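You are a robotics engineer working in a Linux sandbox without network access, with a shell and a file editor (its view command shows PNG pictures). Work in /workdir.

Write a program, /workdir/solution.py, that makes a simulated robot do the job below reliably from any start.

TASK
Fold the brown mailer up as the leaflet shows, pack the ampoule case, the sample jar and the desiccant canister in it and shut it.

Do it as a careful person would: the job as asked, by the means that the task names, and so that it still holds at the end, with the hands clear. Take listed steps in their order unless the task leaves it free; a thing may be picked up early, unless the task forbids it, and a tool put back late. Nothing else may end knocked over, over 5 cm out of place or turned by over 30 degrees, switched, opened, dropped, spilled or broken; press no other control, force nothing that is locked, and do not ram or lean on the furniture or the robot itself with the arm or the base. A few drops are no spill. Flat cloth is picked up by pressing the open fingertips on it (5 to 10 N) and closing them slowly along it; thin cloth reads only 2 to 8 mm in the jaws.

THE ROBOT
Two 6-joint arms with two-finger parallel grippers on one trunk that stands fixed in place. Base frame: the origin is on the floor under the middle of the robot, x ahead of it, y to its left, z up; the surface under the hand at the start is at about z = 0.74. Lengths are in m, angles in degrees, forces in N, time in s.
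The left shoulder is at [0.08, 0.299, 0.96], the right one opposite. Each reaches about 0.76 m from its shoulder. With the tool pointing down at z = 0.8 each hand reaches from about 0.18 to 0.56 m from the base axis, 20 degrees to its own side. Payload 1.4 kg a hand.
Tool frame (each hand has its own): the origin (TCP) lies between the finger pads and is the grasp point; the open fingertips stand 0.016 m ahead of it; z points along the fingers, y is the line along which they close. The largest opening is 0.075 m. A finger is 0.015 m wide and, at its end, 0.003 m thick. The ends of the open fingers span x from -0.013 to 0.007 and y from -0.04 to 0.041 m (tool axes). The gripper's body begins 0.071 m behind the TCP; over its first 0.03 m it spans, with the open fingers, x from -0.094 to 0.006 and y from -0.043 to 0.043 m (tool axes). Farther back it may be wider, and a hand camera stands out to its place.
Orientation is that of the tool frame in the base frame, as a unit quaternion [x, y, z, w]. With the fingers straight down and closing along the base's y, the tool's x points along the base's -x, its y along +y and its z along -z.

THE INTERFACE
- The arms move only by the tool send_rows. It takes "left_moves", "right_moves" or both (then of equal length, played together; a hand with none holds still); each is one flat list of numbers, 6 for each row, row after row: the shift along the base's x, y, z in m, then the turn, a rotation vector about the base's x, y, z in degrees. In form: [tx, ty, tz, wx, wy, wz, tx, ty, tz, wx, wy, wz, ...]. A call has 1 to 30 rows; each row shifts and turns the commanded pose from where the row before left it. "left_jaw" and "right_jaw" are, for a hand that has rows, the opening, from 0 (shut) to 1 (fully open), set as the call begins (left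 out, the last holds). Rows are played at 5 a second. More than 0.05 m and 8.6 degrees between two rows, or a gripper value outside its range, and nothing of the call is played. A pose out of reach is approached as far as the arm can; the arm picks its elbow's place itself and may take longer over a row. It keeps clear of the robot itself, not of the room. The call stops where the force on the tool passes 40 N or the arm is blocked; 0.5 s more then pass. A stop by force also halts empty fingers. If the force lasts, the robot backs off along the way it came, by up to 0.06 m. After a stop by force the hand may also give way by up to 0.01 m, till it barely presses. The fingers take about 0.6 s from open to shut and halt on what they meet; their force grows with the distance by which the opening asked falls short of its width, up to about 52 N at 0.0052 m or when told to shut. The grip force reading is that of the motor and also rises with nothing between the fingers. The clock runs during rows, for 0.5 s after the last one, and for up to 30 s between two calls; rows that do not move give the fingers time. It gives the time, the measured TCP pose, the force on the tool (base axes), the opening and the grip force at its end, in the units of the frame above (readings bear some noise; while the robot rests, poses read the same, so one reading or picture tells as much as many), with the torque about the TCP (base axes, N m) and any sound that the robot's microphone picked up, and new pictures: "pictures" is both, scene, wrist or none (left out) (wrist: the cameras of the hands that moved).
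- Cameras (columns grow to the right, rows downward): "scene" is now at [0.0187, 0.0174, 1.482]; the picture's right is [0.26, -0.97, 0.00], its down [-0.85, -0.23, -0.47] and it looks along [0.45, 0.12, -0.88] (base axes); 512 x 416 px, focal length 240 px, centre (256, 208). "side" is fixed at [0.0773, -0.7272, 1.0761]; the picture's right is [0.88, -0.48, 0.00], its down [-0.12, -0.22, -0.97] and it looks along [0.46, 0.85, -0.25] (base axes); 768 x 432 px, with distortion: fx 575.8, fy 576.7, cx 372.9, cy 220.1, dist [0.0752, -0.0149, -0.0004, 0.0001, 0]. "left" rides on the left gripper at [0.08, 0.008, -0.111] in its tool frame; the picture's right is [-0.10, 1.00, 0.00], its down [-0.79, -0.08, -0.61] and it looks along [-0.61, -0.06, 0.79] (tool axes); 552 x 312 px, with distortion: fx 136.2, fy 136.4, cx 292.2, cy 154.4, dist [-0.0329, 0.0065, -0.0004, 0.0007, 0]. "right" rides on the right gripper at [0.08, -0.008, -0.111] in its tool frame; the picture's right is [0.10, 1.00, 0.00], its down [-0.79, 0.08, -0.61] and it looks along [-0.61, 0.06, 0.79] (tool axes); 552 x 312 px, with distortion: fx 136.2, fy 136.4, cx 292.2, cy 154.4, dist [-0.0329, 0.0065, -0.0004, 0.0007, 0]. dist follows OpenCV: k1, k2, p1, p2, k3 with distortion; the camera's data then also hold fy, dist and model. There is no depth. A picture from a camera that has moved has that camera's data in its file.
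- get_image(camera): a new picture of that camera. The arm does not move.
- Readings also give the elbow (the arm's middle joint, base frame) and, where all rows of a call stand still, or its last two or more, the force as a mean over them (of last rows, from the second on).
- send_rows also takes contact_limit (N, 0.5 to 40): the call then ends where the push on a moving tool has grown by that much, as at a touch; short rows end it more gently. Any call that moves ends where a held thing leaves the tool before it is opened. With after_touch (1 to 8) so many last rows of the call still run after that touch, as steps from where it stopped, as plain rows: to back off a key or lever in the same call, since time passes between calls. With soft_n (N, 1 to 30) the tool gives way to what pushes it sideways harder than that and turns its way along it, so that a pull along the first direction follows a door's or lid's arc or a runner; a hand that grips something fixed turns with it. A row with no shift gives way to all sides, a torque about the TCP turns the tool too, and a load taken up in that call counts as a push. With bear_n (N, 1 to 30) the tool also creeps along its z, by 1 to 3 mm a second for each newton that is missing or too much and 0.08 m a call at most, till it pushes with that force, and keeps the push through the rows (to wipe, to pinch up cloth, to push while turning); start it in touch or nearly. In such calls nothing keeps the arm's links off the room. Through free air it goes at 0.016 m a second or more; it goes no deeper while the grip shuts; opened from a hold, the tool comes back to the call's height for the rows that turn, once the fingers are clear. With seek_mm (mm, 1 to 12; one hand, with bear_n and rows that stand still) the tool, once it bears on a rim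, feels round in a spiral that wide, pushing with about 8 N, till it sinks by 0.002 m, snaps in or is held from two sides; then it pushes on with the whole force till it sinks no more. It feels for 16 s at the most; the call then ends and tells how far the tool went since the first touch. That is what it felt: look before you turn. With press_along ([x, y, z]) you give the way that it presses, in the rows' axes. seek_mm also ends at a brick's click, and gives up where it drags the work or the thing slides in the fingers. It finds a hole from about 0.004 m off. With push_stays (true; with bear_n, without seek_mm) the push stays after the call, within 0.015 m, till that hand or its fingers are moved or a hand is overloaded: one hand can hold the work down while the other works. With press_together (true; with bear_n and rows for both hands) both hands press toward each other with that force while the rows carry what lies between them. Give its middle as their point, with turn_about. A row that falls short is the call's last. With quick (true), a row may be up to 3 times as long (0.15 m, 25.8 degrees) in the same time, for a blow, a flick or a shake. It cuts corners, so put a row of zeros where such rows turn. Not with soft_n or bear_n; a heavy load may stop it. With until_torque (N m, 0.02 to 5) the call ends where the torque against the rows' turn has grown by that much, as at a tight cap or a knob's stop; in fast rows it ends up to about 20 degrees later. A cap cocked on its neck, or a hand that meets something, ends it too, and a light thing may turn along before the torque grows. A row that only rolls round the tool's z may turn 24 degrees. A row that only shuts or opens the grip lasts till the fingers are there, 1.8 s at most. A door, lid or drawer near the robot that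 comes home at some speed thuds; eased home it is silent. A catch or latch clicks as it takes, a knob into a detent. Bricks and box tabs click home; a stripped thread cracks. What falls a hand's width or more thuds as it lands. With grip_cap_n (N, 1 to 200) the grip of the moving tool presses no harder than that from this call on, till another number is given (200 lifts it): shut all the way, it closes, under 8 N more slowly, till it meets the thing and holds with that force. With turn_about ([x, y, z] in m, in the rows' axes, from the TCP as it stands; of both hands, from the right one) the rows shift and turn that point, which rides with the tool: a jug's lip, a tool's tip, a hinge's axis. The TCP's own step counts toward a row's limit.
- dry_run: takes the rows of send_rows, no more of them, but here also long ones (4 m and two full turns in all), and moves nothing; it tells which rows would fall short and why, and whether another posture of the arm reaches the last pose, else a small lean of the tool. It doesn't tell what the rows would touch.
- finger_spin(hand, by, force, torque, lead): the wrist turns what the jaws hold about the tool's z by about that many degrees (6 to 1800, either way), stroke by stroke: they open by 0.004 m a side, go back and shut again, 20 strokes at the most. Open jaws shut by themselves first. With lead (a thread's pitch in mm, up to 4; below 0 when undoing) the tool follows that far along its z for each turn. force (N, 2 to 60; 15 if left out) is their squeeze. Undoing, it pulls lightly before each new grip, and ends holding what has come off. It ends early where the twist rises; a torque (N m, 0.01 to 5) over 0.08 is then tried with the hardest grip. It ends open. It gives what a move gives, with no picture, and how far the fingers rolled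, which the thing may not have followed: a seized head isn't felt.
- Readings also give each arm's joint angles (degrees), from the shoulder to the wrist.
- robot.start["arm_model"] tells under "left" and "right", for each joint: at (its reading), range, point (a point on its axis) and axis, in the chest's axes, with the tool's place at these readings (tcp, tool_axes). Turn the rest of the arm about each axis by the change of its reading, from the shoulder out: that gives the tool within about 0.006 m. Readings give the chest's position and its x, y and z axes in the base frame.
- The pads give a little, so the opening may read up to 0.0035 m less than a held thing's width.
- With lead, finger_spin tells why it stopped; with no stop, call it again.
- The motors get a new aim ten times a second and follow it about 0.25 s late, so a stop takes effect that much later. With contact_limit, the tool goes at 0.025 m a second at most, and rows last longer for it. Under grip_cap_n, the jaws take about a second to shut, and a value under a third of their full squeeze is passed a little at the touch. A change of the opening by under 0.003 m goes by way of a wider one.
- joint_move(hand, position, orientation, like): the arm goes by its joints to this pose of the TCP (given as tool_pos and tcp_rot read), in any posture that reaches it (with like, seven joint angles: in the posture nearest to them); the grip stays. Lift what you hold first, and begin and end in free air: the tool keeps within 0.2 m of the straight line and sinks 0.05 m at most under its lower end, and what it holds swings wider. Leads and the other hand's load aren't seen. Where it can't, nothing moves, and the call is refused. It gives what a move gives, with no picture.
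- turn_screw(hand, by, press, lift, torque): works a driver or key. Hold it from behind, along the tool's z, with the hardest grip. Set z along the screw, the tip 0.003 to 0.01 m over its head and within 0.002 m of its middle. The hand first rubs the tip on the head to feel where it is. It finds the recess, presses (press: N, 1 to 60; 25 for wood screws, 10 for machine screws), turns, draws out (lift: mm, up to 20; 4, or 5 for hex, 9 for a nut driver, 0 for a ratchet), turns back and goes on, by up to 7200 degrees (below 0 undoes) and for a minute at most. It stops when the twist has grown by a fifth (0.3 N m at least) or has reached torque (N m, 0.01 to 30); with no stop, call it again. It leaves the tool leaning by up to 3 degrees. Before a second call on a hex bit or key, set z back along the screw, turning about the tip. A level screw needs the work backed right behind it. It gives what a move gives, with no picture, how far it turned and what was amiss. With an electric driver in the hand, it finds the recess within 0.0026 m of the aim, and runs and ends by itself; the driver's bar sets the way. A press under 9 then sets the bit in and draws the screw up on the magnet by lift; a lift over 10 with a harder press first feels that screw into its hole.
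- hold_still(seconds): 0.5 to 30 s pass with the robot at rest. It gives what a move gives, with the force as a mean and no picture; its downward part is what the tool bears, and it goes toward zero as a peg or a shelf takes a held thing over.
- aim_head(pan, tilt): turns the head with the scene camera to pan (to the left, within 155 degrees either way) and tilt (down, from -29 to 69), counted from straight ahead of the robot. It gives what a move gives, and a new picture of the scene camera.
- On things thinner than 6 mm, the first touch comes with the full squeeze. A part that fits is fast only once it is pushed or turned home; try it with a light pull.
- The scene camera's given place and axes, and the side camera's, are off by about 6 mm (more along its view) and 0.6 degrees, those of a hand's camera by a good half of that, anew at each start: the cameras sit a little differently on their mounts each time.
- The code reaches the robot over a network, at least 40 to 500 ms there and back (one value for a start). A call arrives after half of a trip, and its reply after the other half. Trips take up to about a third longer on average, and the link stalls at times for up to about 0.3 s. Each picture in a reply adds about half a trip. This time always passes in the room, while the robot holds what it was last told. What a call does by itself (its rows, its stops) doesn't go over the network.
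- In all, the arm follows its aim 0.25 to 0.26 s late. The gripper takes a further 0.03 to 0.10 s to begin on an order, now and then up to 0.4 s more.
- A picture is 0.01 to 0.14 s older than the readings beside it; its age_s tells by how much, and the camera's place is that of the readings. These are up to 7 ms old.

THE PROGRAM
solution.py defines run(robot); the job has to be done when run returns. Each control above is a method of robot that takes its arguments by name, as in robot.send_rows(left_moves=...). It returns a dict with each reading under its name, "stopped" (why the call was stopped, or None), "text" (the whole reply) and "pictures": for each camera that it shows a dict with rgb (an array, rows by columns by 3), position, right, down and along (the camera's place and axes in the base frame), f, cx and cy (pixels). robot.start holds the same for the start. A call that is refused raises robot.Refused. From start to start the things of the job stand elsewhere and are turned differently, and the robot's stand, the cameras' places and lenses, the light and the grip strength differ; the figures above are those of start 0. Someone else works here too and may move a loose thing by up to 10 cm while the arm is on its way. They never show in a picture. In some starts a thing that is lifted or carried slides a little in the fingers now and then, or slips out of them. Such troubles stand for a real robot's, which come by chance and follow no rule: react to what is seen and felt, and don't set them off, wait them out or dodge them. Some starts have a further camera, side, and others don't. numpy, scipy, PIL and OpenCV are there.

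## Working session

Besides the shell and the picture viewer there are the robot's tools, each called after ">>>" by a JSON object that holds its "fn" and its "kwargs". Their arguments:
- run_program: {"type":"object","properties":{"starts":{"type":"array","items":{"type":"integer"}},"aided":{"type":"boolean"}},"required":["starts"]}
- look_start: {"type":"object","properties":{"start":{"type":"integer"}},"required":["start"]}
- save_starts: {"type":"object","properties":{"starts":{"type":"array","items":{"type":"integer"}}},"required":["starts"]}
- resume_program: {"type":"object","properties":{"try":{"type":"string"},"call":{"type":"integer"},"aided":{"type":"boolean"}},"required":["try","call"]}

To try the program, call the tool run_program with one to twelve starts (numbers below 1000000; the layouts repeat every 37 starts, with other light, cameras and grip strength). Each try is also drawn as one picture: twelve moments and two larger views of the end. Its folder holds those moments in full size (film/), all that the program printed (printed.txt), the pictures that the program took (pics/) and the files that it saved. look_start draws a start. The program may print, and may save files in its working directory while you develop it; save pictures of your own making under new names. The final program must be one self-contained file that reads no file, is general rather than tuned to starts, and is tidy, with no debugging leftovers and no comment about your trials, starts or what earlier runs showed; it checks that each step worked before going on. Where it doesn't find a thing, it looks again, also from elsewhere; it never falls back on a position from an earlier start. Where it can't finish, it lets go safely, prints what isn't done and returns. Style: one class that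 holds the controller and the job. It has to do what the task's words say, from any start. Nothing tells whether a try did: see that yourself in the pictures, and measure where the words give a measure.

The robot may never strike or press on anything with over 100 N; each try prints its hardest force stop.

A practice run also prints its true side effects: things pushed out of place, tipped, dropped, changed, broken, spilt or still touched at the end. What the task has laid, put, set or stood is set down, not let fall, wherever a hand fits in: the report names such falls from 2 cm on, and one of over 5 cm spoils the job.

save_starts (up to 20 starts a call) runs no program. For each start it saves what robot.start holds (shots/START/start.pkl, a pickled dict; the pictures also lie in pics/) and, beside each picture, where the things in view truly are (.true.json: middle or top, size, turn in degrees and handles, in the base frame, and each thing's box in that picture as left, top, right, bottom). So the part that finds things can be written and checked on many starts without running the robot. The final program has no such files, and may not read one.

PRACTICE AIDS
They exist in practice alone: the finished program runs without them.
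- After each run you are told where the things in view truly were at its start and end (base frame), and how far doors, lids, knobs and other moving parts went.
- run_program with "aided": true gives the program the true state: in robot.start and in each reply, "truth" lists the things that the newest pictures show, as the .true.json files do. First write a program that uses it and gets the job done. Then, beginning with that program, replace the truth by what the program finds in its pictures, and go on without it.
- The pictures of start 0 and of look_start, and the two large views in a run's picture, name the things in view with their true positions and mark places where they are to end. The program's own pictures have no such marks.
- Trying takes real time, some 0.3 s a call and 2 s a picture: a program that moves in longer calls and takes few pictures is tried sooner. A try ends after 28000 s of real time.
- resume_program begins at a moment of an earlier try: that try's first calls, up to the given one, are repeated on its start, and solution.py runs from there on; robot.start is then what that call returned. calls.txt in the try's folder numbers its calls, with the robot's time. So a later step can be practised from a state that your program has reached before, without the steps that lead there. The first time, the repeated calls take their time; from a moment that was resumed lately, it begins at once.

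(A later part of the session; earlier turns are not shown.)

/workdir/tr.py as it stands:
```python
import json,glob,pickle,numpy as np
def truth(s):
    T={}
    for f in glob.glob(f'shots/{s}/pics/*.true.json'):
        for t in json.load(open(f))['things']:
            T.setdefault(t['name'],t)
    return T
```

```bash
cd /workdir; python3 -c "
from tr import *
np.set_printoptions(precision=4,suppress=True)
from collections import defaultdict
A=defaultdict(list)
for s in range(37):
    T=truth(s)
    m=T['brown mailer']; c=np.array(m['centre']); a=np.radians(m['yaw'])
    R=np.array([[np.cos(a),-np.sin(a),0],[np.sin(a),np.cos(a),0],[0,0,1]])
    for n,t in T.items():
        if n.startswith('brown mailer '):
            for k in ('centre','pivot','top'):
                if k in t: A[n,k].append((np.array(t[k])-c)@R)
            if 'handles' in t: A[n,'h'].append((np.array(t['handles'][0])-c)@R)
            if 'axis' in t: A[n,'axis'].append(np.array(t['axis'])@R)
            if 'shut_open' in t: A[n,'so'].append(t['shut_open'])
        if 'size' in t: A[n,'size'].append(t['size'])
for k in sorted(A): print(k,len(A[k]),np.mean(A[k],0),np.std(A[k],0))
"

```

```text
('ampoule case', 'size') 37 [0.07  0.03  0.018] [0. 0. 0.]
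('brown mailer', 'size') 37 [0.186 0.108 0.003] [0. 0. 0.]
('brown mailer back wall', 'axis') 27 [1.0001 0.0004 0.    ] [0.0028 0.0051 0.    ]
('brown mailer back wall', 'centre') 27 [0.     0.0833 0.    ] [0.0006 0.0003 0.    ]
('brown mailer back wall', 'pivot') 27 [0.    0.054 0.   ] [0.0004 0.0003 0.    ]
('brown mailer back wall', 'so') 27 [90.  0.] [0. 0.]
('brown mailer front wall', 'axis') 33 [-0.9998 -0.0002  0.    ] [0.0028 0.0056 0.    ]
('brown mailer front wall', 'centre') 33 [-0.     -0.0827 -0.    ] [0.0005 0.0005 0.0002]
('brown mailer front wall', 'pivot') 33 [ 0.0001 -0.0539 -0.    ] [0.0005 0.0004 0.0002]
('brown mailer front wall', 'so') 33 [90.  0.] [0. 0.]
('brown mailer inside', 'size') 37 [0.142 0.081] [0. 0.]
('brown mailer inside', 'top') 37 [0.     0.0041 0.002 ] [0.0004 0.0003 0.0002]
('brown mailer left back ear', 'axis') 23 [-0.002   0.9994  0.    ] [0.0056 0.0028 0.    ]
('brown mailer left back ear', 'centre') 23 [-0.1138  0.0815  0.    ] [0.0004 0.0006 0.    ]
('brown mailer left back ear', 'h') 23 [-0.1321  0.0777  0.    ] [0.0004 0.0006 0.    ]
('brown mailer left back ear', 'pivot') 23 [-0.09    0.0836  0.    ] [0.0005 0.0006 0.    ]
('brown mailer left back ear', 'so') 23 [90.  0.] [0. 0.]
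('brown mailer left front ear', 'axis') 29 [-0.0011  0.9998  0.    ] [0.0054 0.0029 0.    ]
('brown mailer left front ear', 'centre') 29 [-0.1135 -0.0816 -0.    ] [0.0005 0.0006 0.0002]
('brown mailer left front ear', 'h') 29 [-0.1318 -0.0778 -0.    ] [0.0005 0.0007 0.0002]
('brown mailer left front ear', 'pivot') 29 [-0.0898 -0.0838 -0.    ] [0.0005 0.0005 0.0002]
('brown mailer left front ear', 'so') 29 [90.  0.] [0. 0.]
('brown mailer left inner wall', 'axis') 25 [-0.0008  0.9996  0.    ] [0.0059 0.0029 0.    ]
('brown mailer left inner wall', 'centre') 25 [-0.1866 -0.0001  0.    ] [0.0005 0.0007 0.    ]
('brown mailer left inner wall', 'h') 25 [-0.2074 -0.0001  0.    ] [0.0003 0.001  0.    ]
('brown mailer left inner wall', 'pivot') 25 [-0.1581 -0.0002  0.    ] [0.0003 0.0007 0.    ]
('brown mailer left inner wall', 'so') 25 [90.  0.] [0. 0.]
('brown mailer left lid wing', 'axis') 15 [-0.0004  1.0004  0.    ] [0.0063 0.0029 0.    ]
('brown mailer left lid wing', 'centre') 15 [-0.1031  0.1652  0.    ] [0.001  0.0006 0.    ]
('brown mailer left lid wing', 'h') 15 [-0.123   0.1764  0.    ] [0.001  0.0007 0.    ]
('brown mailer left lid wing', 'pivot') 15 [-0.082   0.1628  0.    ] [0.0009 0.0005 0.    ]
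('brown mailer left lid wing', 'so') 15 [90.  0.] [0. 0.]
('brown mailer left outer wall', 'axis') 27 [-0.0014  0.9998  0.    ] [0.0055 0.0029 0.    ]
('brown mailer left outer wall', 'centre') 27 [-0.1225 -0.0001  0.    ] [0.0004 0.0006 0.    ]
('brown mailer left outer wall', 'pivot') 27 [-0.0934 -0.      0.    ] [0.0005 0.0004 0.    ]
('brown mailer left outer wall', 'so') 27 [90.  0.] [0. 0.]
('brown mailer left wall top', 'axis') 27 [-0.0012  0.9998  0.    ] [0.0055 0.0029 0.    ]
('brown mailer left wall top', 'centre') 27 [-0.1549 -0.0001  0.    ] [0.0004 0.0007 0.    ]
('brown mailer left wall top', 'pivot') 27 [-0.1512 -0.0001  0.    ] [0.0003 0.0008 0.    ]
('brown mailer left wall top', 'so') 27 [90.  0.] [0. 0.]
('brown mailer lid', 'axis') 19 [1.0001 0.0001 0.    ] [0.0025 0.0052 0.    ]
('brown mailer lid', 'centre') 19 [0.0001 0.1647 0.    ] [0.0009 0.0004 0.    ]
('brown mailer lid', 'pivot') 19 [0.     0.1122 0.    ] [0.0007 0.0003 0.    ]
('brown mailer lid', 'so') 19 [90.  0.] [0. 0.]
('brown mailer right back ear', 'axis') 27 [-0.001  -1.0004  0.    ] [0.0051 0.0026 0.    ]
('brown mailer right back ear', 'centre') 27 [0.1137 0.0816 0.    ] [0.0005 0.0007 0.    ]
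('brown mailer right back ear', 'h') 27 [0.1319 0.0776 0.    ] [0.0005 0.0007 0.    ]
('brown mailer right back ear', 'pivot') 27 [0.0899 0.0837 0.    ] [0.0005 0.0005 0.    ]
('brown mailer right back ear', 'so') 27 [90.  0.] [0. 0.]
('brown mailer right front ear', 'axis') 31 [ 0.     -0.9999  0.    ] [0.0056 0.0028 0.    ]
('brown mailer right front ear', 'centre') 31 [ 0.1136 -0.0815 -0.    ] [0.0006 0.0007 0.0002]
('brown mailer right front ear', 'h') 31 [ 0.1319 -0.0778 -0.    ] [0.0005 0.0007 0.0002]
('brown mailer right front ear', 'pivot') 31 [ 0.0899 -0.0838 -0.    ] [0.0005 0.0005 0.0002]
('brown mailer right front ear', 'so') 31 [90.  0.] [0. 0.]
('brown mailer right inner wall', 'axis') 29 [-0.0005 -0.9999  0.    ] [0.0057 0.0028 0.    ]
('brown mailer right inner wall', 'centre') 29 [ 0.1866 -0.0002  0.    ] [0.0003 0.0009 0.    ]
('brown mailer right inner wall', 'h') 29 [ 0.2074 -0.0001  0.    ] [0.0004 0.0011 0.    ]
('brown mailer right inner wall', 'pivot') 29 [ 0.1581 -0.0001  0.    ] [0.0004 0.0008 0.    ]
('brown mailer right inner wall', 'so') 29 [90.  0.] [0. 0.]
('brown mailer right lid wing', 'axis') 19 [-0.0006 -1.0003  0.    ] [0.0048 0.0026 0.    ]
('brown mailer right lid wing', 'centre') 19 [0.1033 0.1652 0.    ] [0.0008 0.0007 0.    ]
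('brown mailer right lid wing', 'h') 19 [0.123  0.1761 0.    ] [0.0009 0.0008 0.    ]
('brown mailer right lid wing', 'pivot') 19 [0.082  0.1628 0.    ] [0.0008 0.0005 0.    ]
('brown mailer right lid wing', 'so') 19 [90.  0.] [0. 0.]
('brown mailer right outer wall', 'axis') 30 [-0.0003 -0.9999  0.    ] [0.0057 0.0028 0.    ]
('brown mailer right outer wall', 'centre') 30 [ 0.1225 -0.0001  0.    ] [0.0004 0.0006 0.    ]
('brown mailer right outer wall', 'pivot') 30 [ 0.0933 -0.0001  0.    ] [0.0004 0.0006 0.    ]
('brown mailer right outer wall', 'so') 30 [90.  0.] [0. 0.]
('brown mailer right wall top', 'axis') 29 [-0.0005 -0.9999  0.    ] [0.0057 0.0028 0.    ]
('brown mailer right wall top', 'centre') 29 [ 0.1547 -0.0001  0.    ] [0.0003 0.0008 0.    ]
('brown mailer right wall top', 'pivot') 29 [ 0.1514 -0.0001  0.    ] [0.0004 0.0007 0.    ]
('brown mailer right wall top', 'so') 29 [90.  0.] [0. 0.]
('brown mailer tuck flap', 'axis') 17 [ 1.0004 -0.0001  0.    ] [0.0026 0.0052 0.    ]
('brown mailer tuck flap', 'centre') 17 [0.0001 0.2423 0.    ] [0.0011 0.0004 0.    ]
('brown mailer tuck flap', 'h') 17 [0.0002 0.2598 0.    ] [0.0011 0.0004 0.    ]
('brown mailer tuck flap', 'pivot') 17 [0.0001 0.2168 0.    ] [0.001  0.0004 0.    ]
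('brown mailer tuck flap', 'so') 17 [90.  0.] [0. 0.]
('desiccant canister', 'size') 37 [0.03  0.03  0.017] [0. 0. 0.]
('sample jar', 'size') 37 [0.037 0.037 0.025] [0. 0. 0.]
```

```bash
cd /workdir; cat > geo.py <<'E'
import numpy as np,cv2,pickle
def proj(c,P):
    P=np.asarray(P,float)-np.asarray(c['position'])
    x=P@np.asarray(c['right']);y=P@np.asarray(c['down']);z=P@np.asarray(c['along'])
    z=np.where(z>1e-4,z,1e-4)
    a,b=x/z,y/z
    if 'dist' in c:
        k1,k2,p1,p2,k3=c['dist'];r=a*a+b*b
        s=1+k1*r+k2*r*r+k3*r**3
        a,b=a*s+2*p1*a*b+p2*(r+2*a*a),b*s+p1*(r+2*b*b)+2*p2*a*b
    return np.stack([c['f']*a+c['cx'],c.get('fy',c['f'])*b+c['cy']],-1)
def top(c,xr,yr,res,z=0.74):
    X,Y=np.meshgrid(np.arange(xr[1],xr[0],-res),np.arange(yr[1],yr[0],-res),indexing='ij')
    uv=proj(c,np.stack([X,Y,np.full_like(X,z)],-1)).astype(np.float32)
    return cv2.remap(np.ascontiguousarray(c['rgb'][...,::-1]),uv[...,0],uv[...,1],cv2.INTER_CUBIC)
def start(s): return pickle.load(open(f'shots/{s}/start.pkl','rb'))
E
python3 -c "
from geo import *
ims=[]
for s in range(37):
    d=start(s); im=top(d['pictures']['scene'],(0.05,0.9),(-0.45,0.65),0.0035)
    cv2.putText(im,str(s),(5,20),0,0.7,(0,0,255),2); 
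    for x in (0.2,0.4,0.6): cv2.circle(im,(int(0.65/0.0035),int((0.9-x)/0.0035)),2,(0,0,255),-1)
    ims.append(im)
ims+= [ims[0]*0]*5
cv2.imwrite('v/a.png',np.vstack([np.hstack(ims[r*6:r*6+6]) for r in range(7)]))
ims=[]
for s in range(8):
    d=start(s); ims.append(d['pictures']['side']['rgb'][...,::-1])
    print(d['pictures']['side']['position'],d['pictures']['scene']['position'],d['pictures']['scene']['f'],d['pictures']['left']['f'],d['pictures']['left']['cx'],d['pictures']['left']['cy'],d['pictures']['left']['dist'],d['pictures']['left']['rgb'].shape,d['pictures']['scene']['rgb'].shape)
cv2.imwrite('v/b.png',np.vstack([np.hstack([cv2.resize(i,(768,432)) for i in ims[r*2:r*2+2]]) for r in range(4)]))
"

```

```text
[ 0.0773 -0.7272  1.0761] [0.0187 0.0174 1.482 ] 240.2 136.2 292.2 154.4 [-0.0329  0.0065 -0.0004  0.0007  0.    ] (312, 552, 3) (416, 512, 3)
[ 0.1119 -0.7183  1.2534] [0.0203 0.0078 1.4818] 219.2 136.2 292.2 154.4 [-0.0329  0.0065 -0.0004  0.0007  0.    ] (312, 552, 3) (416, 512, 3)
[-0.057  -1.1159  1.2977] [1.8000e-02 4.0000e-04 1.4794e+00] 202.7 136.2 292.2 154.4 [-0.0329  0.0065 -0.0004  0.0007  0.    ] (312, 552, 3) (416, 512, 3)
[ 0.3803 -0.8284  1.1595] [ 2.4900e-02 -1.4000e-03  1.4857e+00] 251.4 136.2 292.2 154.4 [-0.0329  0.0065 -0.0004  0.0007  0.    ] (312, 552, 3) (416, 512, 3)
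[ 0.0063 -0.6941  1.0871] [2.5600e-02 1.4000e-03 1.4865e+00] 239.9 136.2 292.2 154.4 [-0.0329  0.0065 -0.0004  0.0007  0.    ] (312, 552, 3) (416, 512, 3)
[ 0.3975 -0.6274  1.2084] [0.0277 0.0192 1.4916] 243.5 136.2 292.2 154.4 [-0.0329  0.0065 -0.0004  0.0007  0.    ] (312, 552, 3) (416, 512, 3)
[ 0.2689 -1.1763  1.1893] [ 0.0082 -0.0035  1.4722] 203.8 136.2 292.2 154.4 [-0.0329  0.0065 -0.0004  0.0007  0.    ] (312, 552, 3) (416, 512, 3)
[ 0.1995 -0.728   1.0721] [0.0232 0.0129 1.4854] 263.3 136.2 292.2 154.4 [-0.0329  0.0065 -0.0004  0.0007  0.    ] (312, 552, 3) (416, 512, 3)
```

View /workdir/v/a.png

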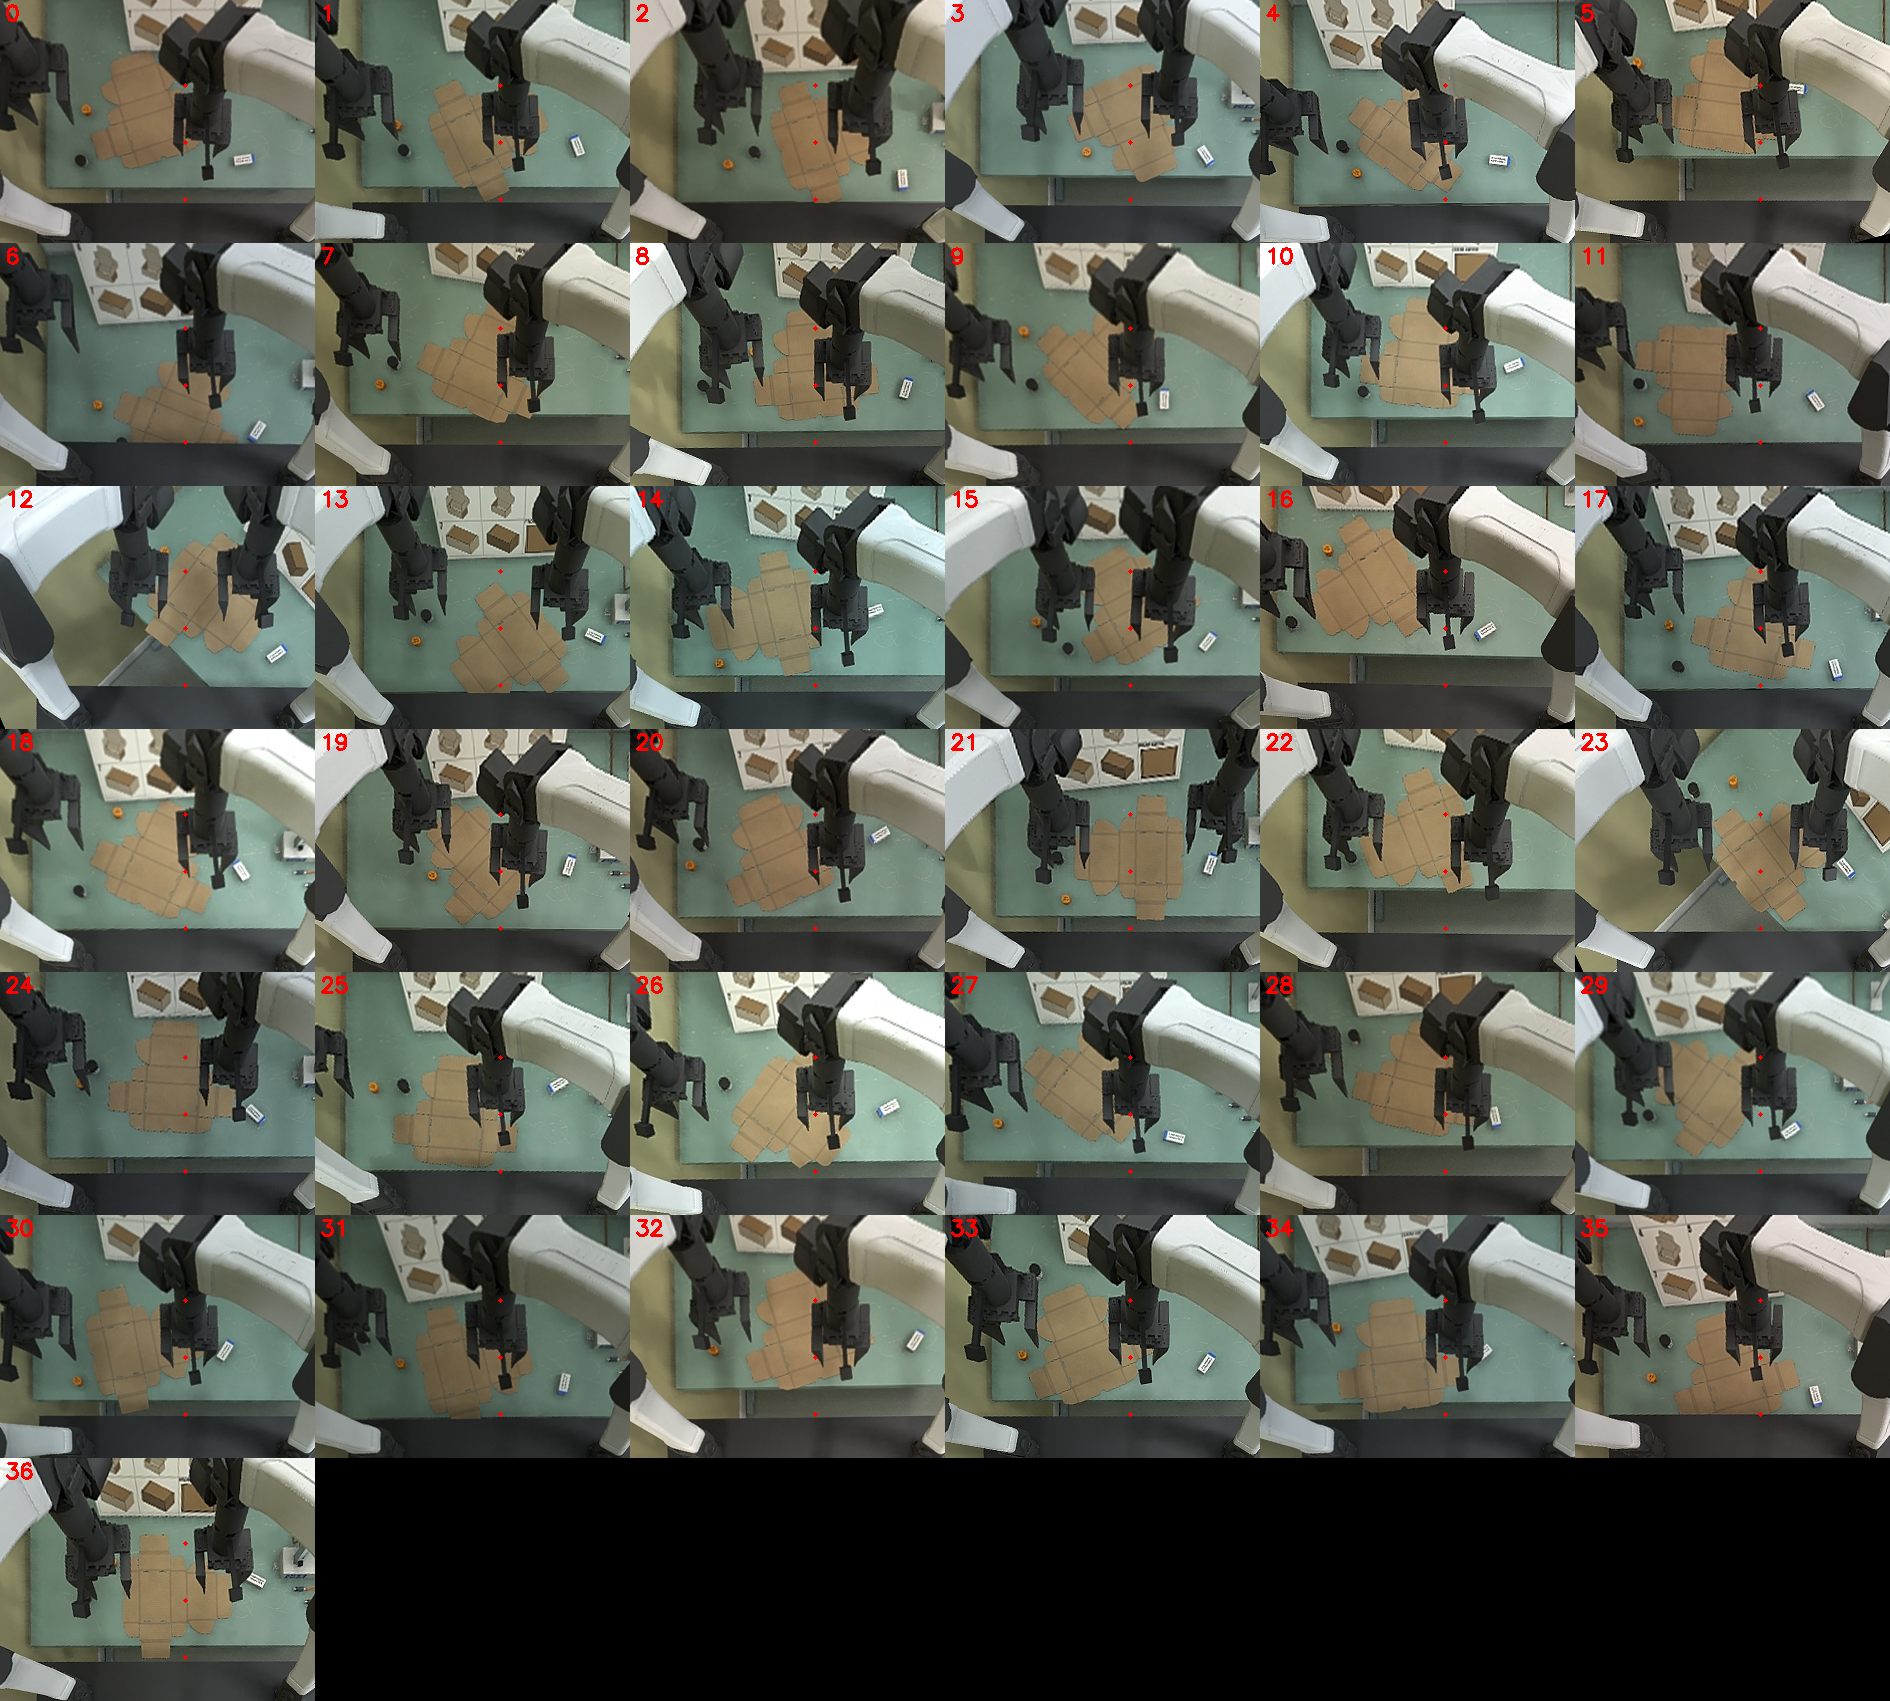

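View /workdir/v/b.png

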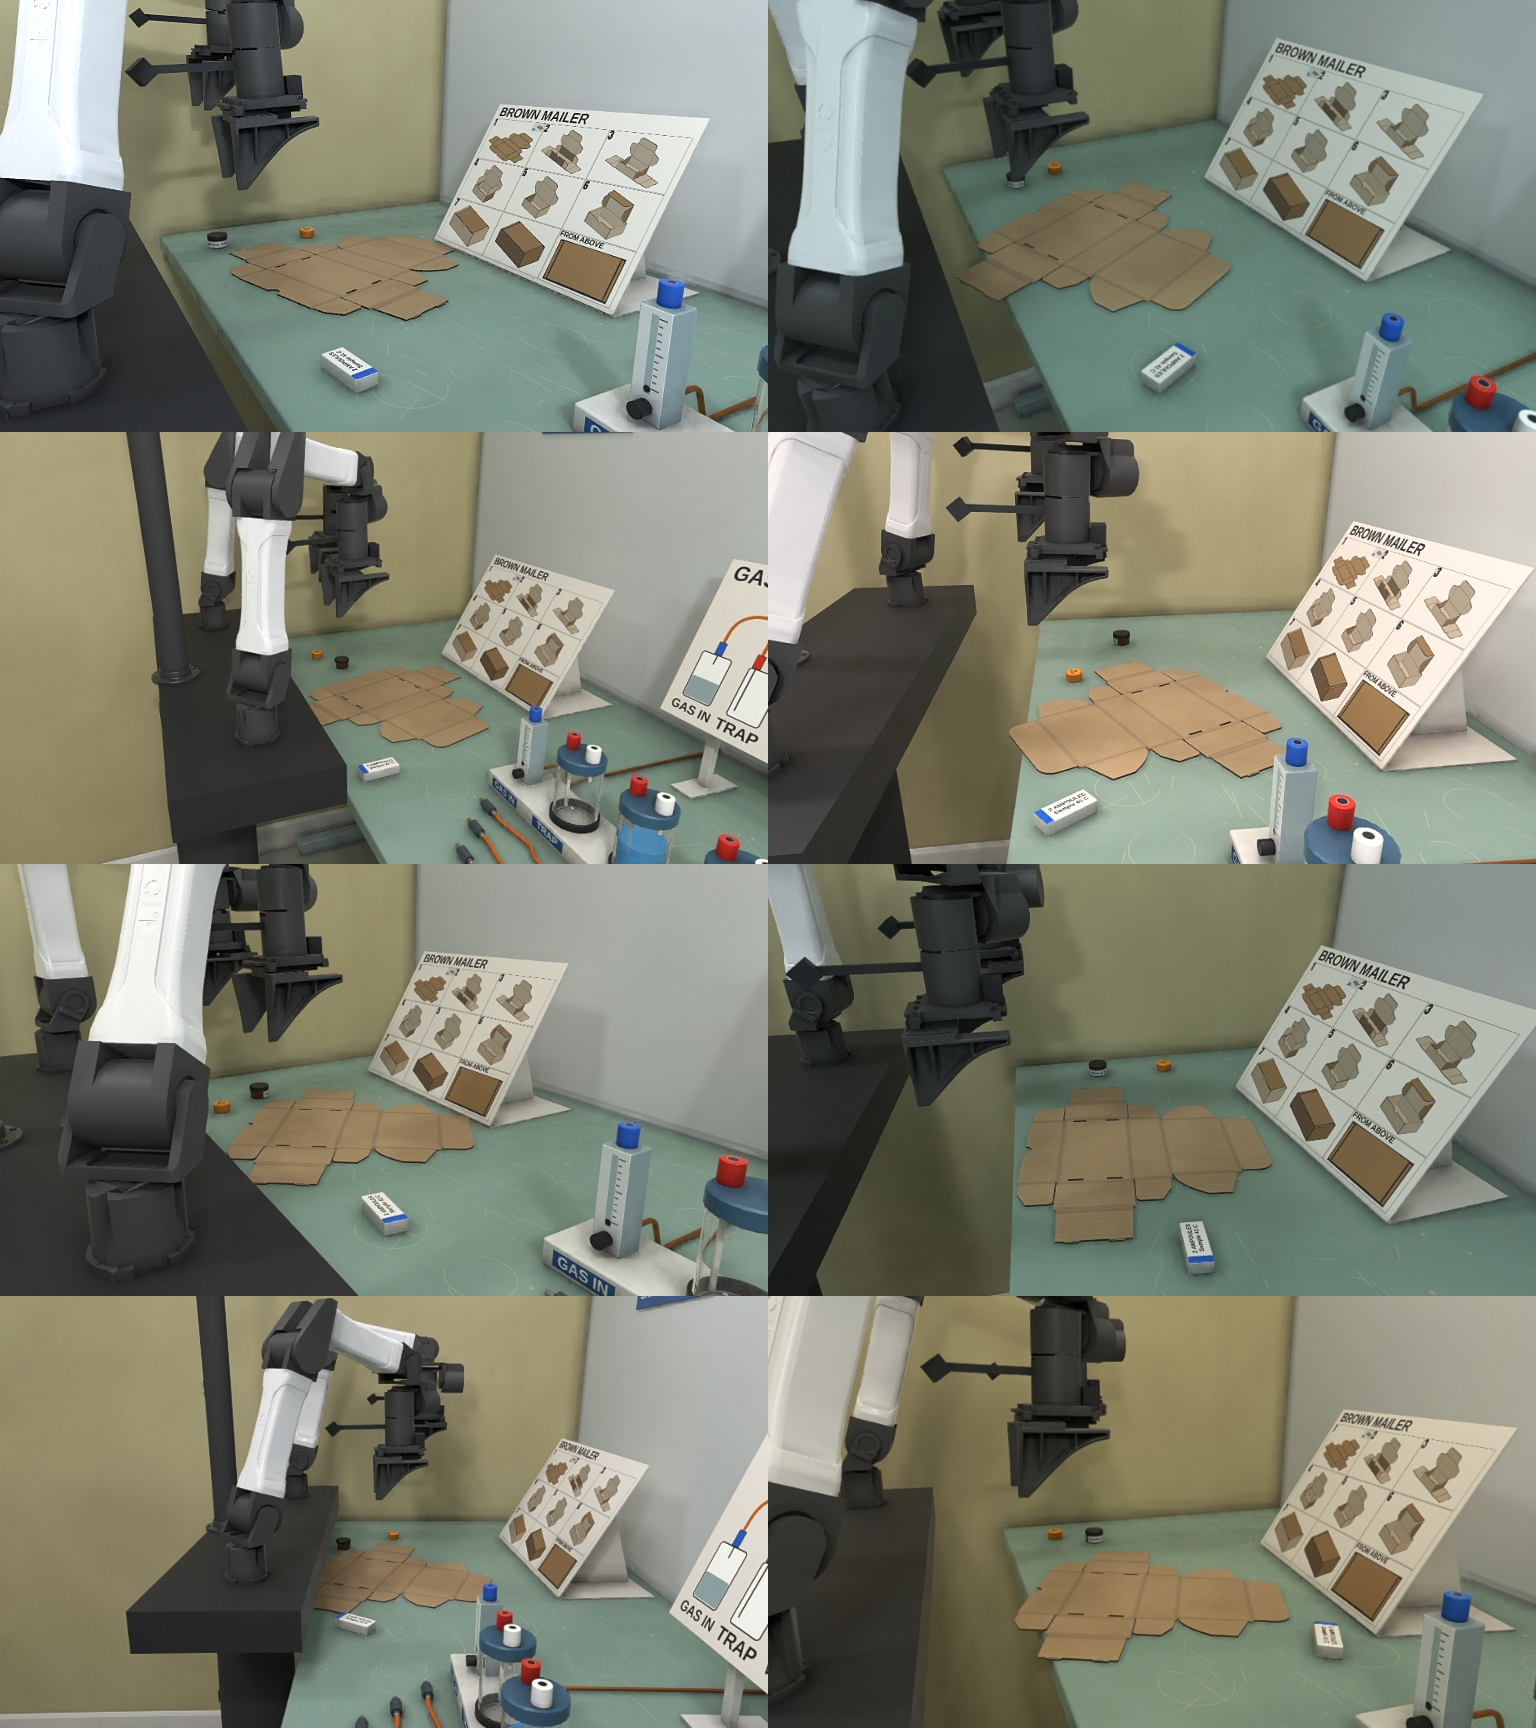

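```bash
cd /workdir; cat > solution.py <<'E'
import numpy as np, pickle, os, sys, time
from scipy.spatial.transform import Rotation as Rot
np.set_printoptions(precision=4,suppress=True,linewidth=200)
class C:
    def __init__(s,robot):
        s.r=robot; s.last=robot.start; s.log=[]
        s.p={h:np.array(s.last[h+'_tool_pos']) for h in('left','right')}
        s.R={h:Rot.from_quat(s.last[h+'_tcp_rot']) for h in('left','right')}
    def go(s,h,p,R=None,step=0.03,**kw):
        R=s.R[h] if R is None else R
        d=np.array(p)-s.p[h]; w=(R*s.R[h].inv()).as_rotvec(degrees=True)
        n=max(1,int(np.ceil(max(np.linalg.norm(d)/step,np.linalg.norm(w)/7))))
        rows=list(np.r_[d,w]/n)*n+[0]*12
        r=s.r.send_rows(**{h+'_moves':[float(v) for v in rows]},**kw)
        s.p[h]=np.array(p,float); s.R[h]=R; s.last=r; s.log.append(r)
        print(h,'t',r['time'],'cmd',s.p[h],'err',np.array(r[h+'_tool_pos'])-s.p[h],(Rot.from_quat(r[h+'_tcp_rot'])*R.inv()).as_rotvec(degrees=True),'F',r[h+'_force'],r['stopped'],r[h+'_joint angles'])
        return r
def down(yaw=0,tilt=0):
    return Rot.from_euler('z',yaw,degrees=True)*Rot.from_euler('y',-tilt,degrees=True)*Rot.from_quat([0,1,0,0])
def run(robot):
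    print(os.getcwd(),__file__,os.listdir('.'),os.path.exists('/workdir/geo.py'))
    print([a for a in dir(robot) if not a.startswith('_')])
    c=C(robot)
    print(robot.start.keys())
    r=c.go('right',[0.25,-0.35,1.0],down())
    print(r['text']); print(r.keys())
    r=c.go('left',[0.25,0.40,1.0],down(),pictures='both')
    print(r['text']); print(r.keys()); print(r.get('truth'))
    r=robot.get_image(camera='side'); print(r['text'],r.keys()); c.log.append(r)
    for p,R in (([0.36,0.2,0.85],down(0)),([0.40,0.2,0.80],down(0)),([0.45,0.15,0.80],down(-30,20)),([0.55,0.15,0.82],down(-20,30)),([0.40,0.15,0.80],down(-90,0)),([0.40,0.15,0.80],down(-90,30))):
        c.go('left',p,R,pictures='wrist',left_jaw=0)
        c.log.append(robot.get_image(camera='side'))
    print(robot.dry_run(left_moves=[0.4,0,0,0,0,0])['text'])
    print(robot.aim_head(pan=10,tilt=50)['text'])
    pickle.dump(c.log,open('log.pkl','wb'))
E
```

```text
(no output)
```

>>> {"fn": "run_program", "kwargs": {"starts": [5], "aided": true}}

```text
start 5: the program ran to its end; ended at 27 s after 17 calls; force stops 0; side effects: none; picture: runs/003_start5/film.png
truly, at the start (base frame, m): brown mailer middle [0.473, 0.123, 0.741], turned -97.0 degrees; ampoule case middle [0.564, -0.133, 0.749], turned 84.0 degrees; brown mailer inside top [0.477, 0.123, 0.743], turned -97.0 degrees; sample jar middle [0.513, 0.412, 0.752], turned 25.0 degrees; desiccant canister middle [0.652, 0.407, 0.748], turned 19.0 degrees; brown mailer left front ear middle [0.407, 0.246, 0.741], turned to -0.0 degrees (shut 90.0, open 0.0); brown mailer right front ear middle [0.378, 0.021, 0.741], turned to -0.0 degrees (shut 90.0, open 0.0); brown mailer front wall middle [0.391, 0.134, 0.741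], turned to 0.0 degrees (shut 90.0, open 0.0); brown mailer right inner wall middle [0.45, -0.062, 0.741], turned to 0.0 degrees (shut 90.0, open 0.0); brown mailer right wall top middle [0.454, -0.03, 0.741], turned to 0.0 degrees (shut 90.0, open 0.0); brown mailer right outer wall middle [0.458, 0.002, 0.741], turned to -0.0 degrees (shut 90.0, open 0.0); brown mailer left outer wall middle [0.489, 0.245, 0.741], turned to -0.0 degrees (shut 90.0, open 0.0); brown mailer left wall top middle [0.493, 0.277, 0.741], turned to 0.0 degrees (shut 90.0, open 0.0); brown mailer left inner wall middle [0.497, 0.308, 0.741], turned to 0.0 degrees (shut 90.0, open 0.0); brown mailer right back ear middle [0.54, 0.0, 0.741], turned to 0.0 degrees (shut 90.0, open 0.0); brown mailer left back ear middle [0.569, 0.226, 0.741], turned to 0.0 degrees (shut 90.0, open 0.0)
truly, at the end (base frame, m): brown mailer middle [0.473, 0.123, 0.741], turned -97.0 degrees; ampoule case middle [0.564, -0.133, 0.749], turned 84.0 degrees; brown mailer inside top [0.477, 0.123, 0.743], turned -97.0 degrees; sample jar middle [0.513, 0.412, 0.752], turned 25.0 degrees; desiccant canister middle [0.652, 0.407, 0.748], turned 19.0 degrees; brown mailer front wall middle [0.391, 0.134, 0.741], turned to 0.0 degrees (shut 90.0, open 0.0); brown mailer left front ear middle [0.407, 0.246, 0.741], turned to -0.0 degrees (shut 90.0, open 0.0); brown mailer right front ear middle [0.378, 0.021, 0.741], turned to -0.0 degrees (shut 90.0, open 0.0); brown mailer left outer wall middle [0.489, 0.245, 0.741], turned to -0.0 degrees (shut 90.0, open 0.0); brown mailer right outer wall middle [0.458, 0.002, 0.741], turned to -0.0 degrees (shut 90.0, open 0.0); brown mailer left wall top middle [0.493,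 0.277, 0.741], turned to 0.0 degrees (shut 90.0, open 0.0); brown mailer back wall middle [0.556, 0.113, 0.741], turned to -0.0 degrees (shut 90.0, open 0.0); brown mailer right wall top middle [0.454, -0.03, 0.741], turned to 0.0 degrees (shut 90.0, open 0.0); brown mailer left inner wall middle [0.497, 0.308, 0.741], turned to 0.0 degrees (shut 90.0, open 0.0); brown mailer left back ear middle [0.569, 0.226, 0.741], turned to 0.0 degrees (shut 90.0, open 0.0); brown mailer right back ear middle [0.54, 0.0, 0.741], turned to 0.0 degrees (shut 90.0, open 0.0)
truly, parts that move: brown mailer left front ear turns from 90 (shut) to 0 (open) degrees: -0 at the start, -0 to -0 on the way, -0 at the end; brown mailer right front ear turns from 90 (shut) to 0 (open) degrees: -0 at the start, -0 to -0 on the way, -0 at the end; brown mailer front wall turns from 90 (shut) to 0 (open) degrees: 0 at the start, 0 to 0 on the way, 0 at the end; brown mailer right inner wall turns from 90 (shut) to 0 (open) degrees: 0 at the start, 0 to 0 on the way, 0 at the end; brown mailer right wall top turns from 90 (shut) to 0 (open) degrees: 0 at the start, 0 to 0 on the way, 0 at the end; brown mailer right outer wall turns from 90 (shut) to 0 (open) degrees: -0 at the start, -0 to -0 on the way, -0 at the end; brown mailer left outer wall turns from 90 (shut) to 0 (open) degrees: -0 at the start, -0 to -0 on the way, -0 at the end; brown mailer left wall top turns from 90 (shut) to 0 (open) degrees: 0 at the start, 0 to 0 on the way, 0 at the end
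, 'centre': [0.54, -0.455, 0.747], 'size': [0.017, 0.015, 0.044], 'yaw': -180.0, 'tilt': 90, 'foot_top_z': [0.74, 0.755]}, {'name': 'brown mailer right inner wall', 'centre': [0.45, -0.062, 0.741], 'handles': [[0.447, -0.082, 0.741]], 'moves': 'turns', 'axis': [-0.99, 0.13, 0.0], 'pivot': [0.453, -0.034, 0.741], 'now': 0.0, 'shut_open': [90.0, 0.0]}, {'name': 'brown mailer left back ear', 'centre': [0.569, 0.226, 0.741], 'handles': [[0.567, 0.244, 0.741]], 'moves': 'turns', 'axis': [0.99, -0.13, 0.0], 'pivot': [0.568, 0.202, 0.741], 'now': 0.0, 'shut_open': [90.0, 0.0]}]
taken dict_keys(['stopped', 'text', 'taken', 'truth', 'pictures'])
left t 9.9 cmd [0.36 0.2  0.85] err [-0.002   0.0003  0.0032] [-0.3438  0.3438 -0.3438] F [-3.6, 1.0, -0.5] None [16.2, 24.3, 0.0, 104.6, 51.3, 89.6, 15.9]
left t 12.4 cmd [0.4 0.2 0.8] err [-0.0046 -0.0018  0.004 ] [-0.2292  0.4584  0.1146] F [-4.1, 0.1, 1.4] None [14.9, 36.4, 0.0, 97.9, 45.9, 89.7, 15.0]
left t 15.4 cmd [0.45 0.15 0.8 ] err [ 0.      0.0036 -0.0046] [0.4983 0.5927 0.7683] F [3.0, -0.2, -1.9] None [20.4, 34.6, 0.0, 103.0, 23.4, 87.2, -8.5]
left t 18.1 cmd [0.55 0.15 0.82] err [-0.0035 -0.0006  0.0048] [-0.1103  0.0815 -0.9103] F [-3.4, 1.3, 0.4] None [16.8, 42.0, 0.0, 85.5, 22.5, 87.9, -3.6]
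left t 22.1 cmd [0.4  0.15 0.8 ] err [ 0.0004 -0.0001 -0.0049] [-0.2431  0.081   0.6483] F [4.0, -0.6, -1.4] None [29.6, 37.0, 0.0, 99.0, 43.9, 89.7, -59.9]
left t 24.9 cmd [0.4  0.15 0.8 ] err [-0.0025  0.0007 -0.0038] [0.748  0.59   0.0097] F [3.4, -1.4, -1.3] None [17.4, 28.5, 0.0, 113.5, 29.0, 62.0, -70.1]
left hand would fall short: row 1 (row 1: the arm can't take that pose from this posture; short by 0.212 m and 0.0 degrees; no clear posture reaches the last pose from here)
time: 27.2
left_tool_pos: [0.3975, 0.1508, 0.7962]
left_tcp_rot: [0.683, 0.685, -0.182, 0.175]
left_force: [2.5, -1.4, -1.4]
left_wrist_torque: [0.04, 0.05, 0.02]
left_finger_gap: 0.0002
left_finger_force: 39.9
left_joint angles: [17.4, 28.5, 0.0, 113.5, 29.0, 62.0, -70.1]
left_elbow: [0.1997, 0.2556, 1.1919]
right_tool_pos: [0.25, -0.3517, 1.0015]
right_tcp_rot: [0.002, 1.0, -0.002, 0.001]
right_force: [-0.3, 0.7, -1.8]
right_wrist_torque: [-0.03, 0.0, -0.02]
right_finger_gap: 0.0746
right_finger_force: 0.1
right_joint angles: [-12.3, -7.1, 0.0, 106.4, 80.6, 90.2, -12.1]
right_elbow: [0.0512, -0.2969, 1.2199]
chest position: [0.0001, 0.0001, 0.9599]
chest axes: [[1.0, 0.0, 0.0], [0.0, 1.0, 0.0], [0.0, 0.0, 1.0]]
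head pan, tilt: [10.1, 49.9]
```

```bash
cd /workdir; ls -R | grep -v 000_ | tail -50 | tr '\n' ' '
```

```text
pics start.pkl  ./shots/36/pics:  ./shots/4: pics start.pkl  ./shots/4/pics:  ./shots/5: pics start.pkl  ./shots/5/pics:  ./shots/6: pics start.pkl  ./shots/6/pics:  ./shots/7: pics start.pkl  ./shots/7/pics:  ./shots/8: pics start.pkl  ./shots/8/pics:  ./shots/9: pics start.pkl  ./shots/9/pics:  ./start0: pics  ./start0/pics:  ./v: a.png b.png c.png 
```

```bash
cd /workdir; ls runs/003_start5 runs/003_start5/*/ | tr '\n' ' '; cut -c1-420 runs/003_start5/printed.txt | grep -v '^left_\|^right_\|^chest' | head -24; cat runs/003_start5/calls.txt | cut -c1-150| head -8; python3 -c "
import pickle
L=pickle.load(open('runs/003_start5/log.pkl','rb'))
print([t['name'] for t in L[1]['truth']])
for r in L: print(len(r.get('truth',[])),list(r['pictures']),end=';')
"
```

```text
runs/003_start5: calls.txt film film.png log.pkl pics printed.txt solution.py  runs/003_start5/film/: 00_0s.png 01_6s.png 02_6s.png 03_13s.png 04_13s.png 05_18s.png 06_18s.png 07_25s.png 08_25s.png 09_27s.png 10_27s.png 11_27s.png  runs/003_start5/pics/: 000_left.json 000_left.png 000_right.json 000_right.png 000_scene.json 000_scene.png 000_side.json 000_side.png 002_left.json 002_left.png 002_scene.json 002_scene.png 003_side.json 003_side.png 004_left.json 004_left.png 005_side.json 005_side.png 006_left.json 006_left.png 008_side.json 008_side.png 009_left.json 009_left.png 010_side.json 010_side.png 011_left.json 011_left.png 013_side.json 013_side.png 014_left.json 014_left.png 015_side.json 015_side.png 016_left.json 016_left.png 018_side.json 018_side.png 020_scene.json 020_scene.png /workdir/runs/003_start5 solution.py ['.link', 'solution.py', 'printed.txt', 'pics'] True
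['Refused', 'start']
dict_keys(['stopped', 'text', 'time', 'left_tool_pos', 'left_tcp_rot', 'left_force', 'left_wrist_torque', 'left_finger_gap', 'left_finger_force', 'left_joint angles', 'left_elbow', 'right_tool_pos', 'right_tcp_rot', 'right_force', 'right_wrist_torque', 'right_finger_gap', 'right_finger_force', 'right_joint angles', 'right_elbow', 'chest position', 'chest axes', 'head pan, tilt', 'truth', 'pictures', 'arm_model'])
right t 3.5 cmd [ 0.25 -0.35  1.  ] err [-0.0009 -0.001   0.0005] [-0.2292  0.     -0.2292] F [-1.6, 1.6, -0.9] None [-12.3, -7.1, 0.0, 106.6, 80.5, 90.2, -12.1]
time: 3.5
right joints allow a turn about the tool's z of: [140.0, -110.0]
head pan, tilt: [14.6, 54.4]
dict_keys(['stopped', 'text', 'time', 'left_tool_pos', 'left_tcp_rot', 'left_force', 'left_mean force', 'left_wrist_torque', 'left_finger_gap', 'left_finger_force', 'left_joint angles', 'left_elbow', 'right_tool_pos', 'right_tcp_rot', 'right_force', 'right_mean force', 'right_wrist_torque', 'right_finger_gap', 'right_finger_force', 'right_joint angles', 'right_elbow', "right joints allow a turn about the tool's z of"
left t 6.0 cmd [0.25 0.4  1.  ] err [ 0.0002  0.002  -0.0029] [0.3438 0.3438 0.    ] F [-0.8, -1.6, -1.8] None [-23.2, -3.4, 0.0, 104.1, 79.5, 90.5, -23.3]
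time: 6.0
left joints allow a turn about the tool's z of: [100.0, -150.0]
head pan, tilt: [14.6, 54.4]
dict_keys(['stopped', 'text', 'time', 'left_tool_pos', 'left_tcp_rot', 'left_force', 'left_mean force', 'left_wrist_torque', 'left_finger_gap', 'left_finger_force', 'left_joint angles', 'left_elbow', 'right_tool_pos', 'right_tcp_rot', 'right_force', 'right_mean force', 'right_wrist_torque', 'right_finger_gap', 'right_finger_force', 'right_joint angles', 'right_elbow', "left joints allow a turn about the tool's z of",
[{'name': 'brown mailer', 'centre': [0.473, 0.123, 0.741], 'size': [0.186, 0.108, 0.003], 'yaw': -97.0, 'tilt': 0, 'foot_top_z': [0.74, 0.743]}, {'name': 'ampoule case', 'centre': [0.564, -0.133, 0.749], 'size': [0.07, 0.03, 0.018], 'yaw': 84.0, 'tilt': 0, 'foot_top_z': [0.74, 0.758]}, {'name': 'brown mailer inside', 'top': [0.477, 0.123, 0.743], 'size': [0.142, 0.081], 'yaw': -97.0}, {'name': 'sample jar', 'centre':
taken dict_keys(['stopped', 'text', 'taken', 'truth', 'pictures'])
left t 9.9 cmd [0.36 0.2  0.85] err [-0.002   0.0003  0.0032] [-0.3438  0.3438 -0.3438] F [-3.6, 1.0, -0.5] None [16.2, 24.3, 0.0, 104.6, 51.3, 89.6, 15.9]
left t 12.4 cmd [0.4 0.2 0.8] err [-0.0046 -0.0018  0.004 ] [-0.2292  0.4584  0.1146] F [-4.1, 0.1, 1.4] None [14.9, 36.4, 0.0, 97.9, 45.9, 89.7, 15.0]
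left t 15.4 cmd [0.45 0.15 0.8 ] err [ 0.      0.0036 -0.0046] [0.4983 0.5927 0.7683] F [3.0, -0.2, -1.9] None [20.4, 34.6, 0.0, 103.0, 23.4, 87.2, -8.5]
left t 18.1 cmd [0.55 0.15 0.82] err [-0.0035 -0.0006  0.0048] [-0.1103  0.0815 -0.9103] F [-3.4, 1.3, 0.4] None [16.8, 42.0, 0.0, 85.5, 22.5, 87.9, -3.6]
left t 22.1 cmd [0.4  0.15 0.8 ] err [ 0.0004 -0.0001 -0.0049] [-0.2431  0.081   0.6483] F [4.0, -0.6, -1.4] None [29.6, 37.0, 0.0, 99.0, 43.9, 89.7, -59.9]
left t 24.9 cmd [0.4  0.15 0.8 ] err [-0.0025  0.0007 -0.0038] [0.748  0.59   0.0097] F [3.4, -1.4, -1.3] None [17.4, 28.5, 0.0, 113.5, 29.0, 62.0, -70.1]
left hand would fall short: row 1 (row 1: the arm can't take that pose from this posture; short by 0.212 m and 0.0 degrees; no clear posture reaches the last pose from here)
time: 27.2
head pan, tilt: [10.1, 49.9]
1 3.5 s send_rows
2 6.0 s send_rows
3 6.6 s get_image
4 9.9 s send_rows
5 10.4 s get_image
6 12.4 s send_rows
7 12.8 s get_image
8 15.4 s send_rows
['brown mailer', 'ampoule case', 'brown mailer inside', 'sample jar', 'desiccant canister', 'brown mailer left front ear', 'brown mailer left inner wall', 'hose plug', 'hose plug', 'brown mailer left wall top', 'hose plug', 'brown mailer left outer wall', 'brown mailer front wall', 'hose plug', 'brown mailer right inner wall', 'brown mailer left back ear']
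16 [];16 ['scene', 'left'];16 ['side'];16 ['left'];16 ['side'];16 ['left'];16 ['side'];16 ['left'];16 ['side'];16 ['left'];16 ['side'];16 ['left'];16 ['side'];16 ['left'];16 ['side'];
```

View /workdir/runs/003_start5/film.png

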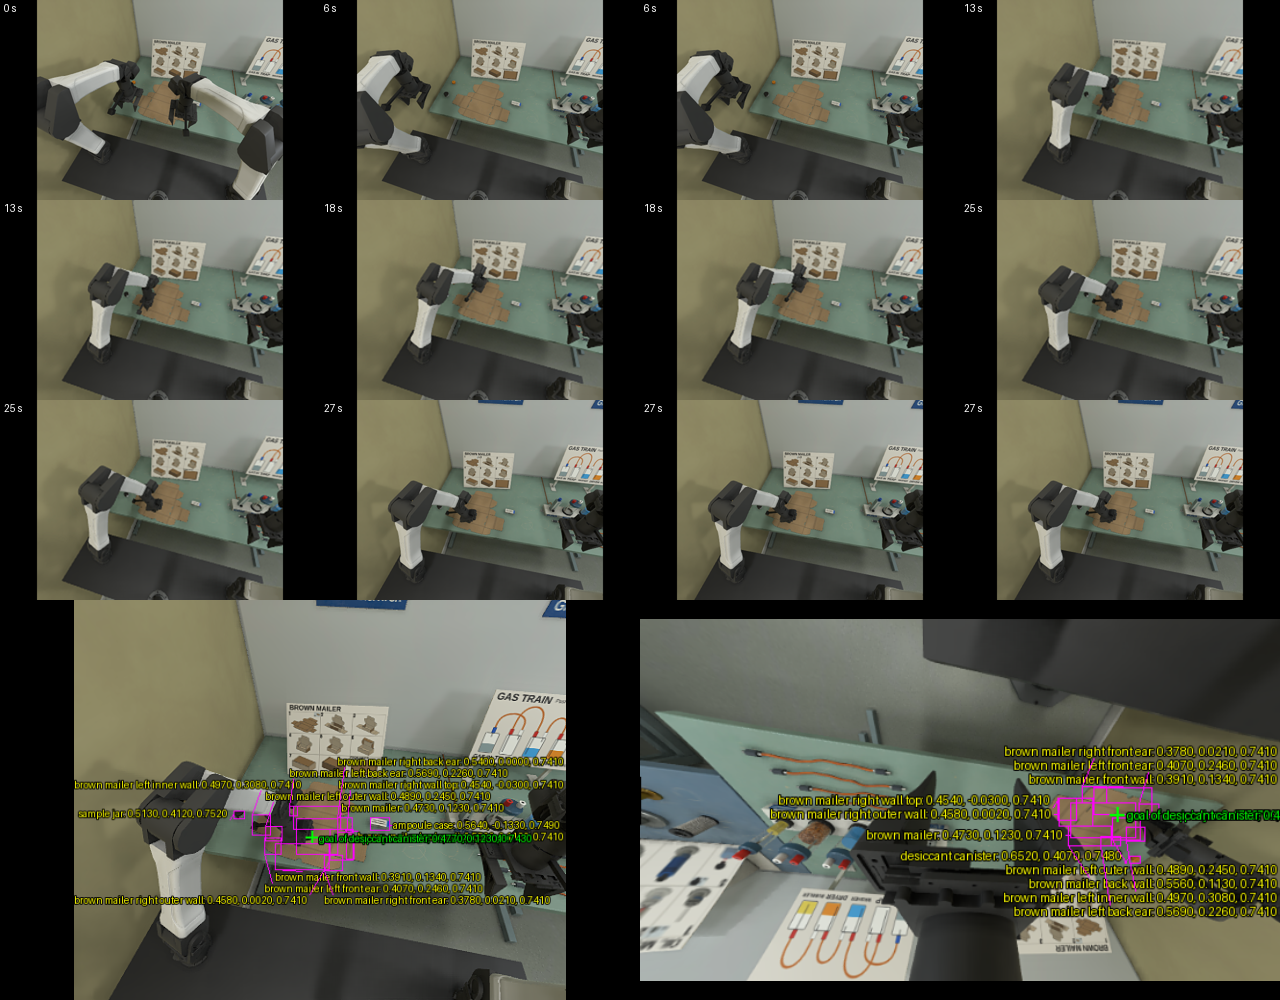

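```bash
cd /workdir; python3 -c "
import pickle,cv2,numpy as np
from geo import *
L=pickle.load(open('runs/003_start5/log.pkl','rb'))
W=[r['pictures']['left']['rgb'][...,::-1] for r in L[3:] if 'left' in r['pictures']]
cv2.imwrite('v/a.png',cv2.resize(np.vstack([np.hstack(W[i*2:i*2+2]) for i in range(3)]),None,fx=1.5,fy=1.5,interpolation=cv2.INTER_CUBIC))
S=[]
for i in range(3,len(L),2):
    c=L[i+1]['pictures']['side']; u,v=proj(c,L[i]['left_tool_pos']); im=cv2.resize(c['rgb'][...,::-1],None,fx=3,fy=3,interpolation=cv2.INTER_CUBIC)
    cv2.circle(im,(int(u*3+1),int(v*3+1)),3,(0,0,255),-1)
    im=cv2.copyMakeBorder(im,400,400,400,400,0)
    S.append(im[int(v*3)+400-400:int(v*3)+400+100,int(u*3)+400-250:int(u*3)+400+250])
cv2.imwrite('v/b.png',np.vstack([np.hstack(S[i*3:i*3+3]) for i in range(2)]))
"
```

```text
(no output)
```

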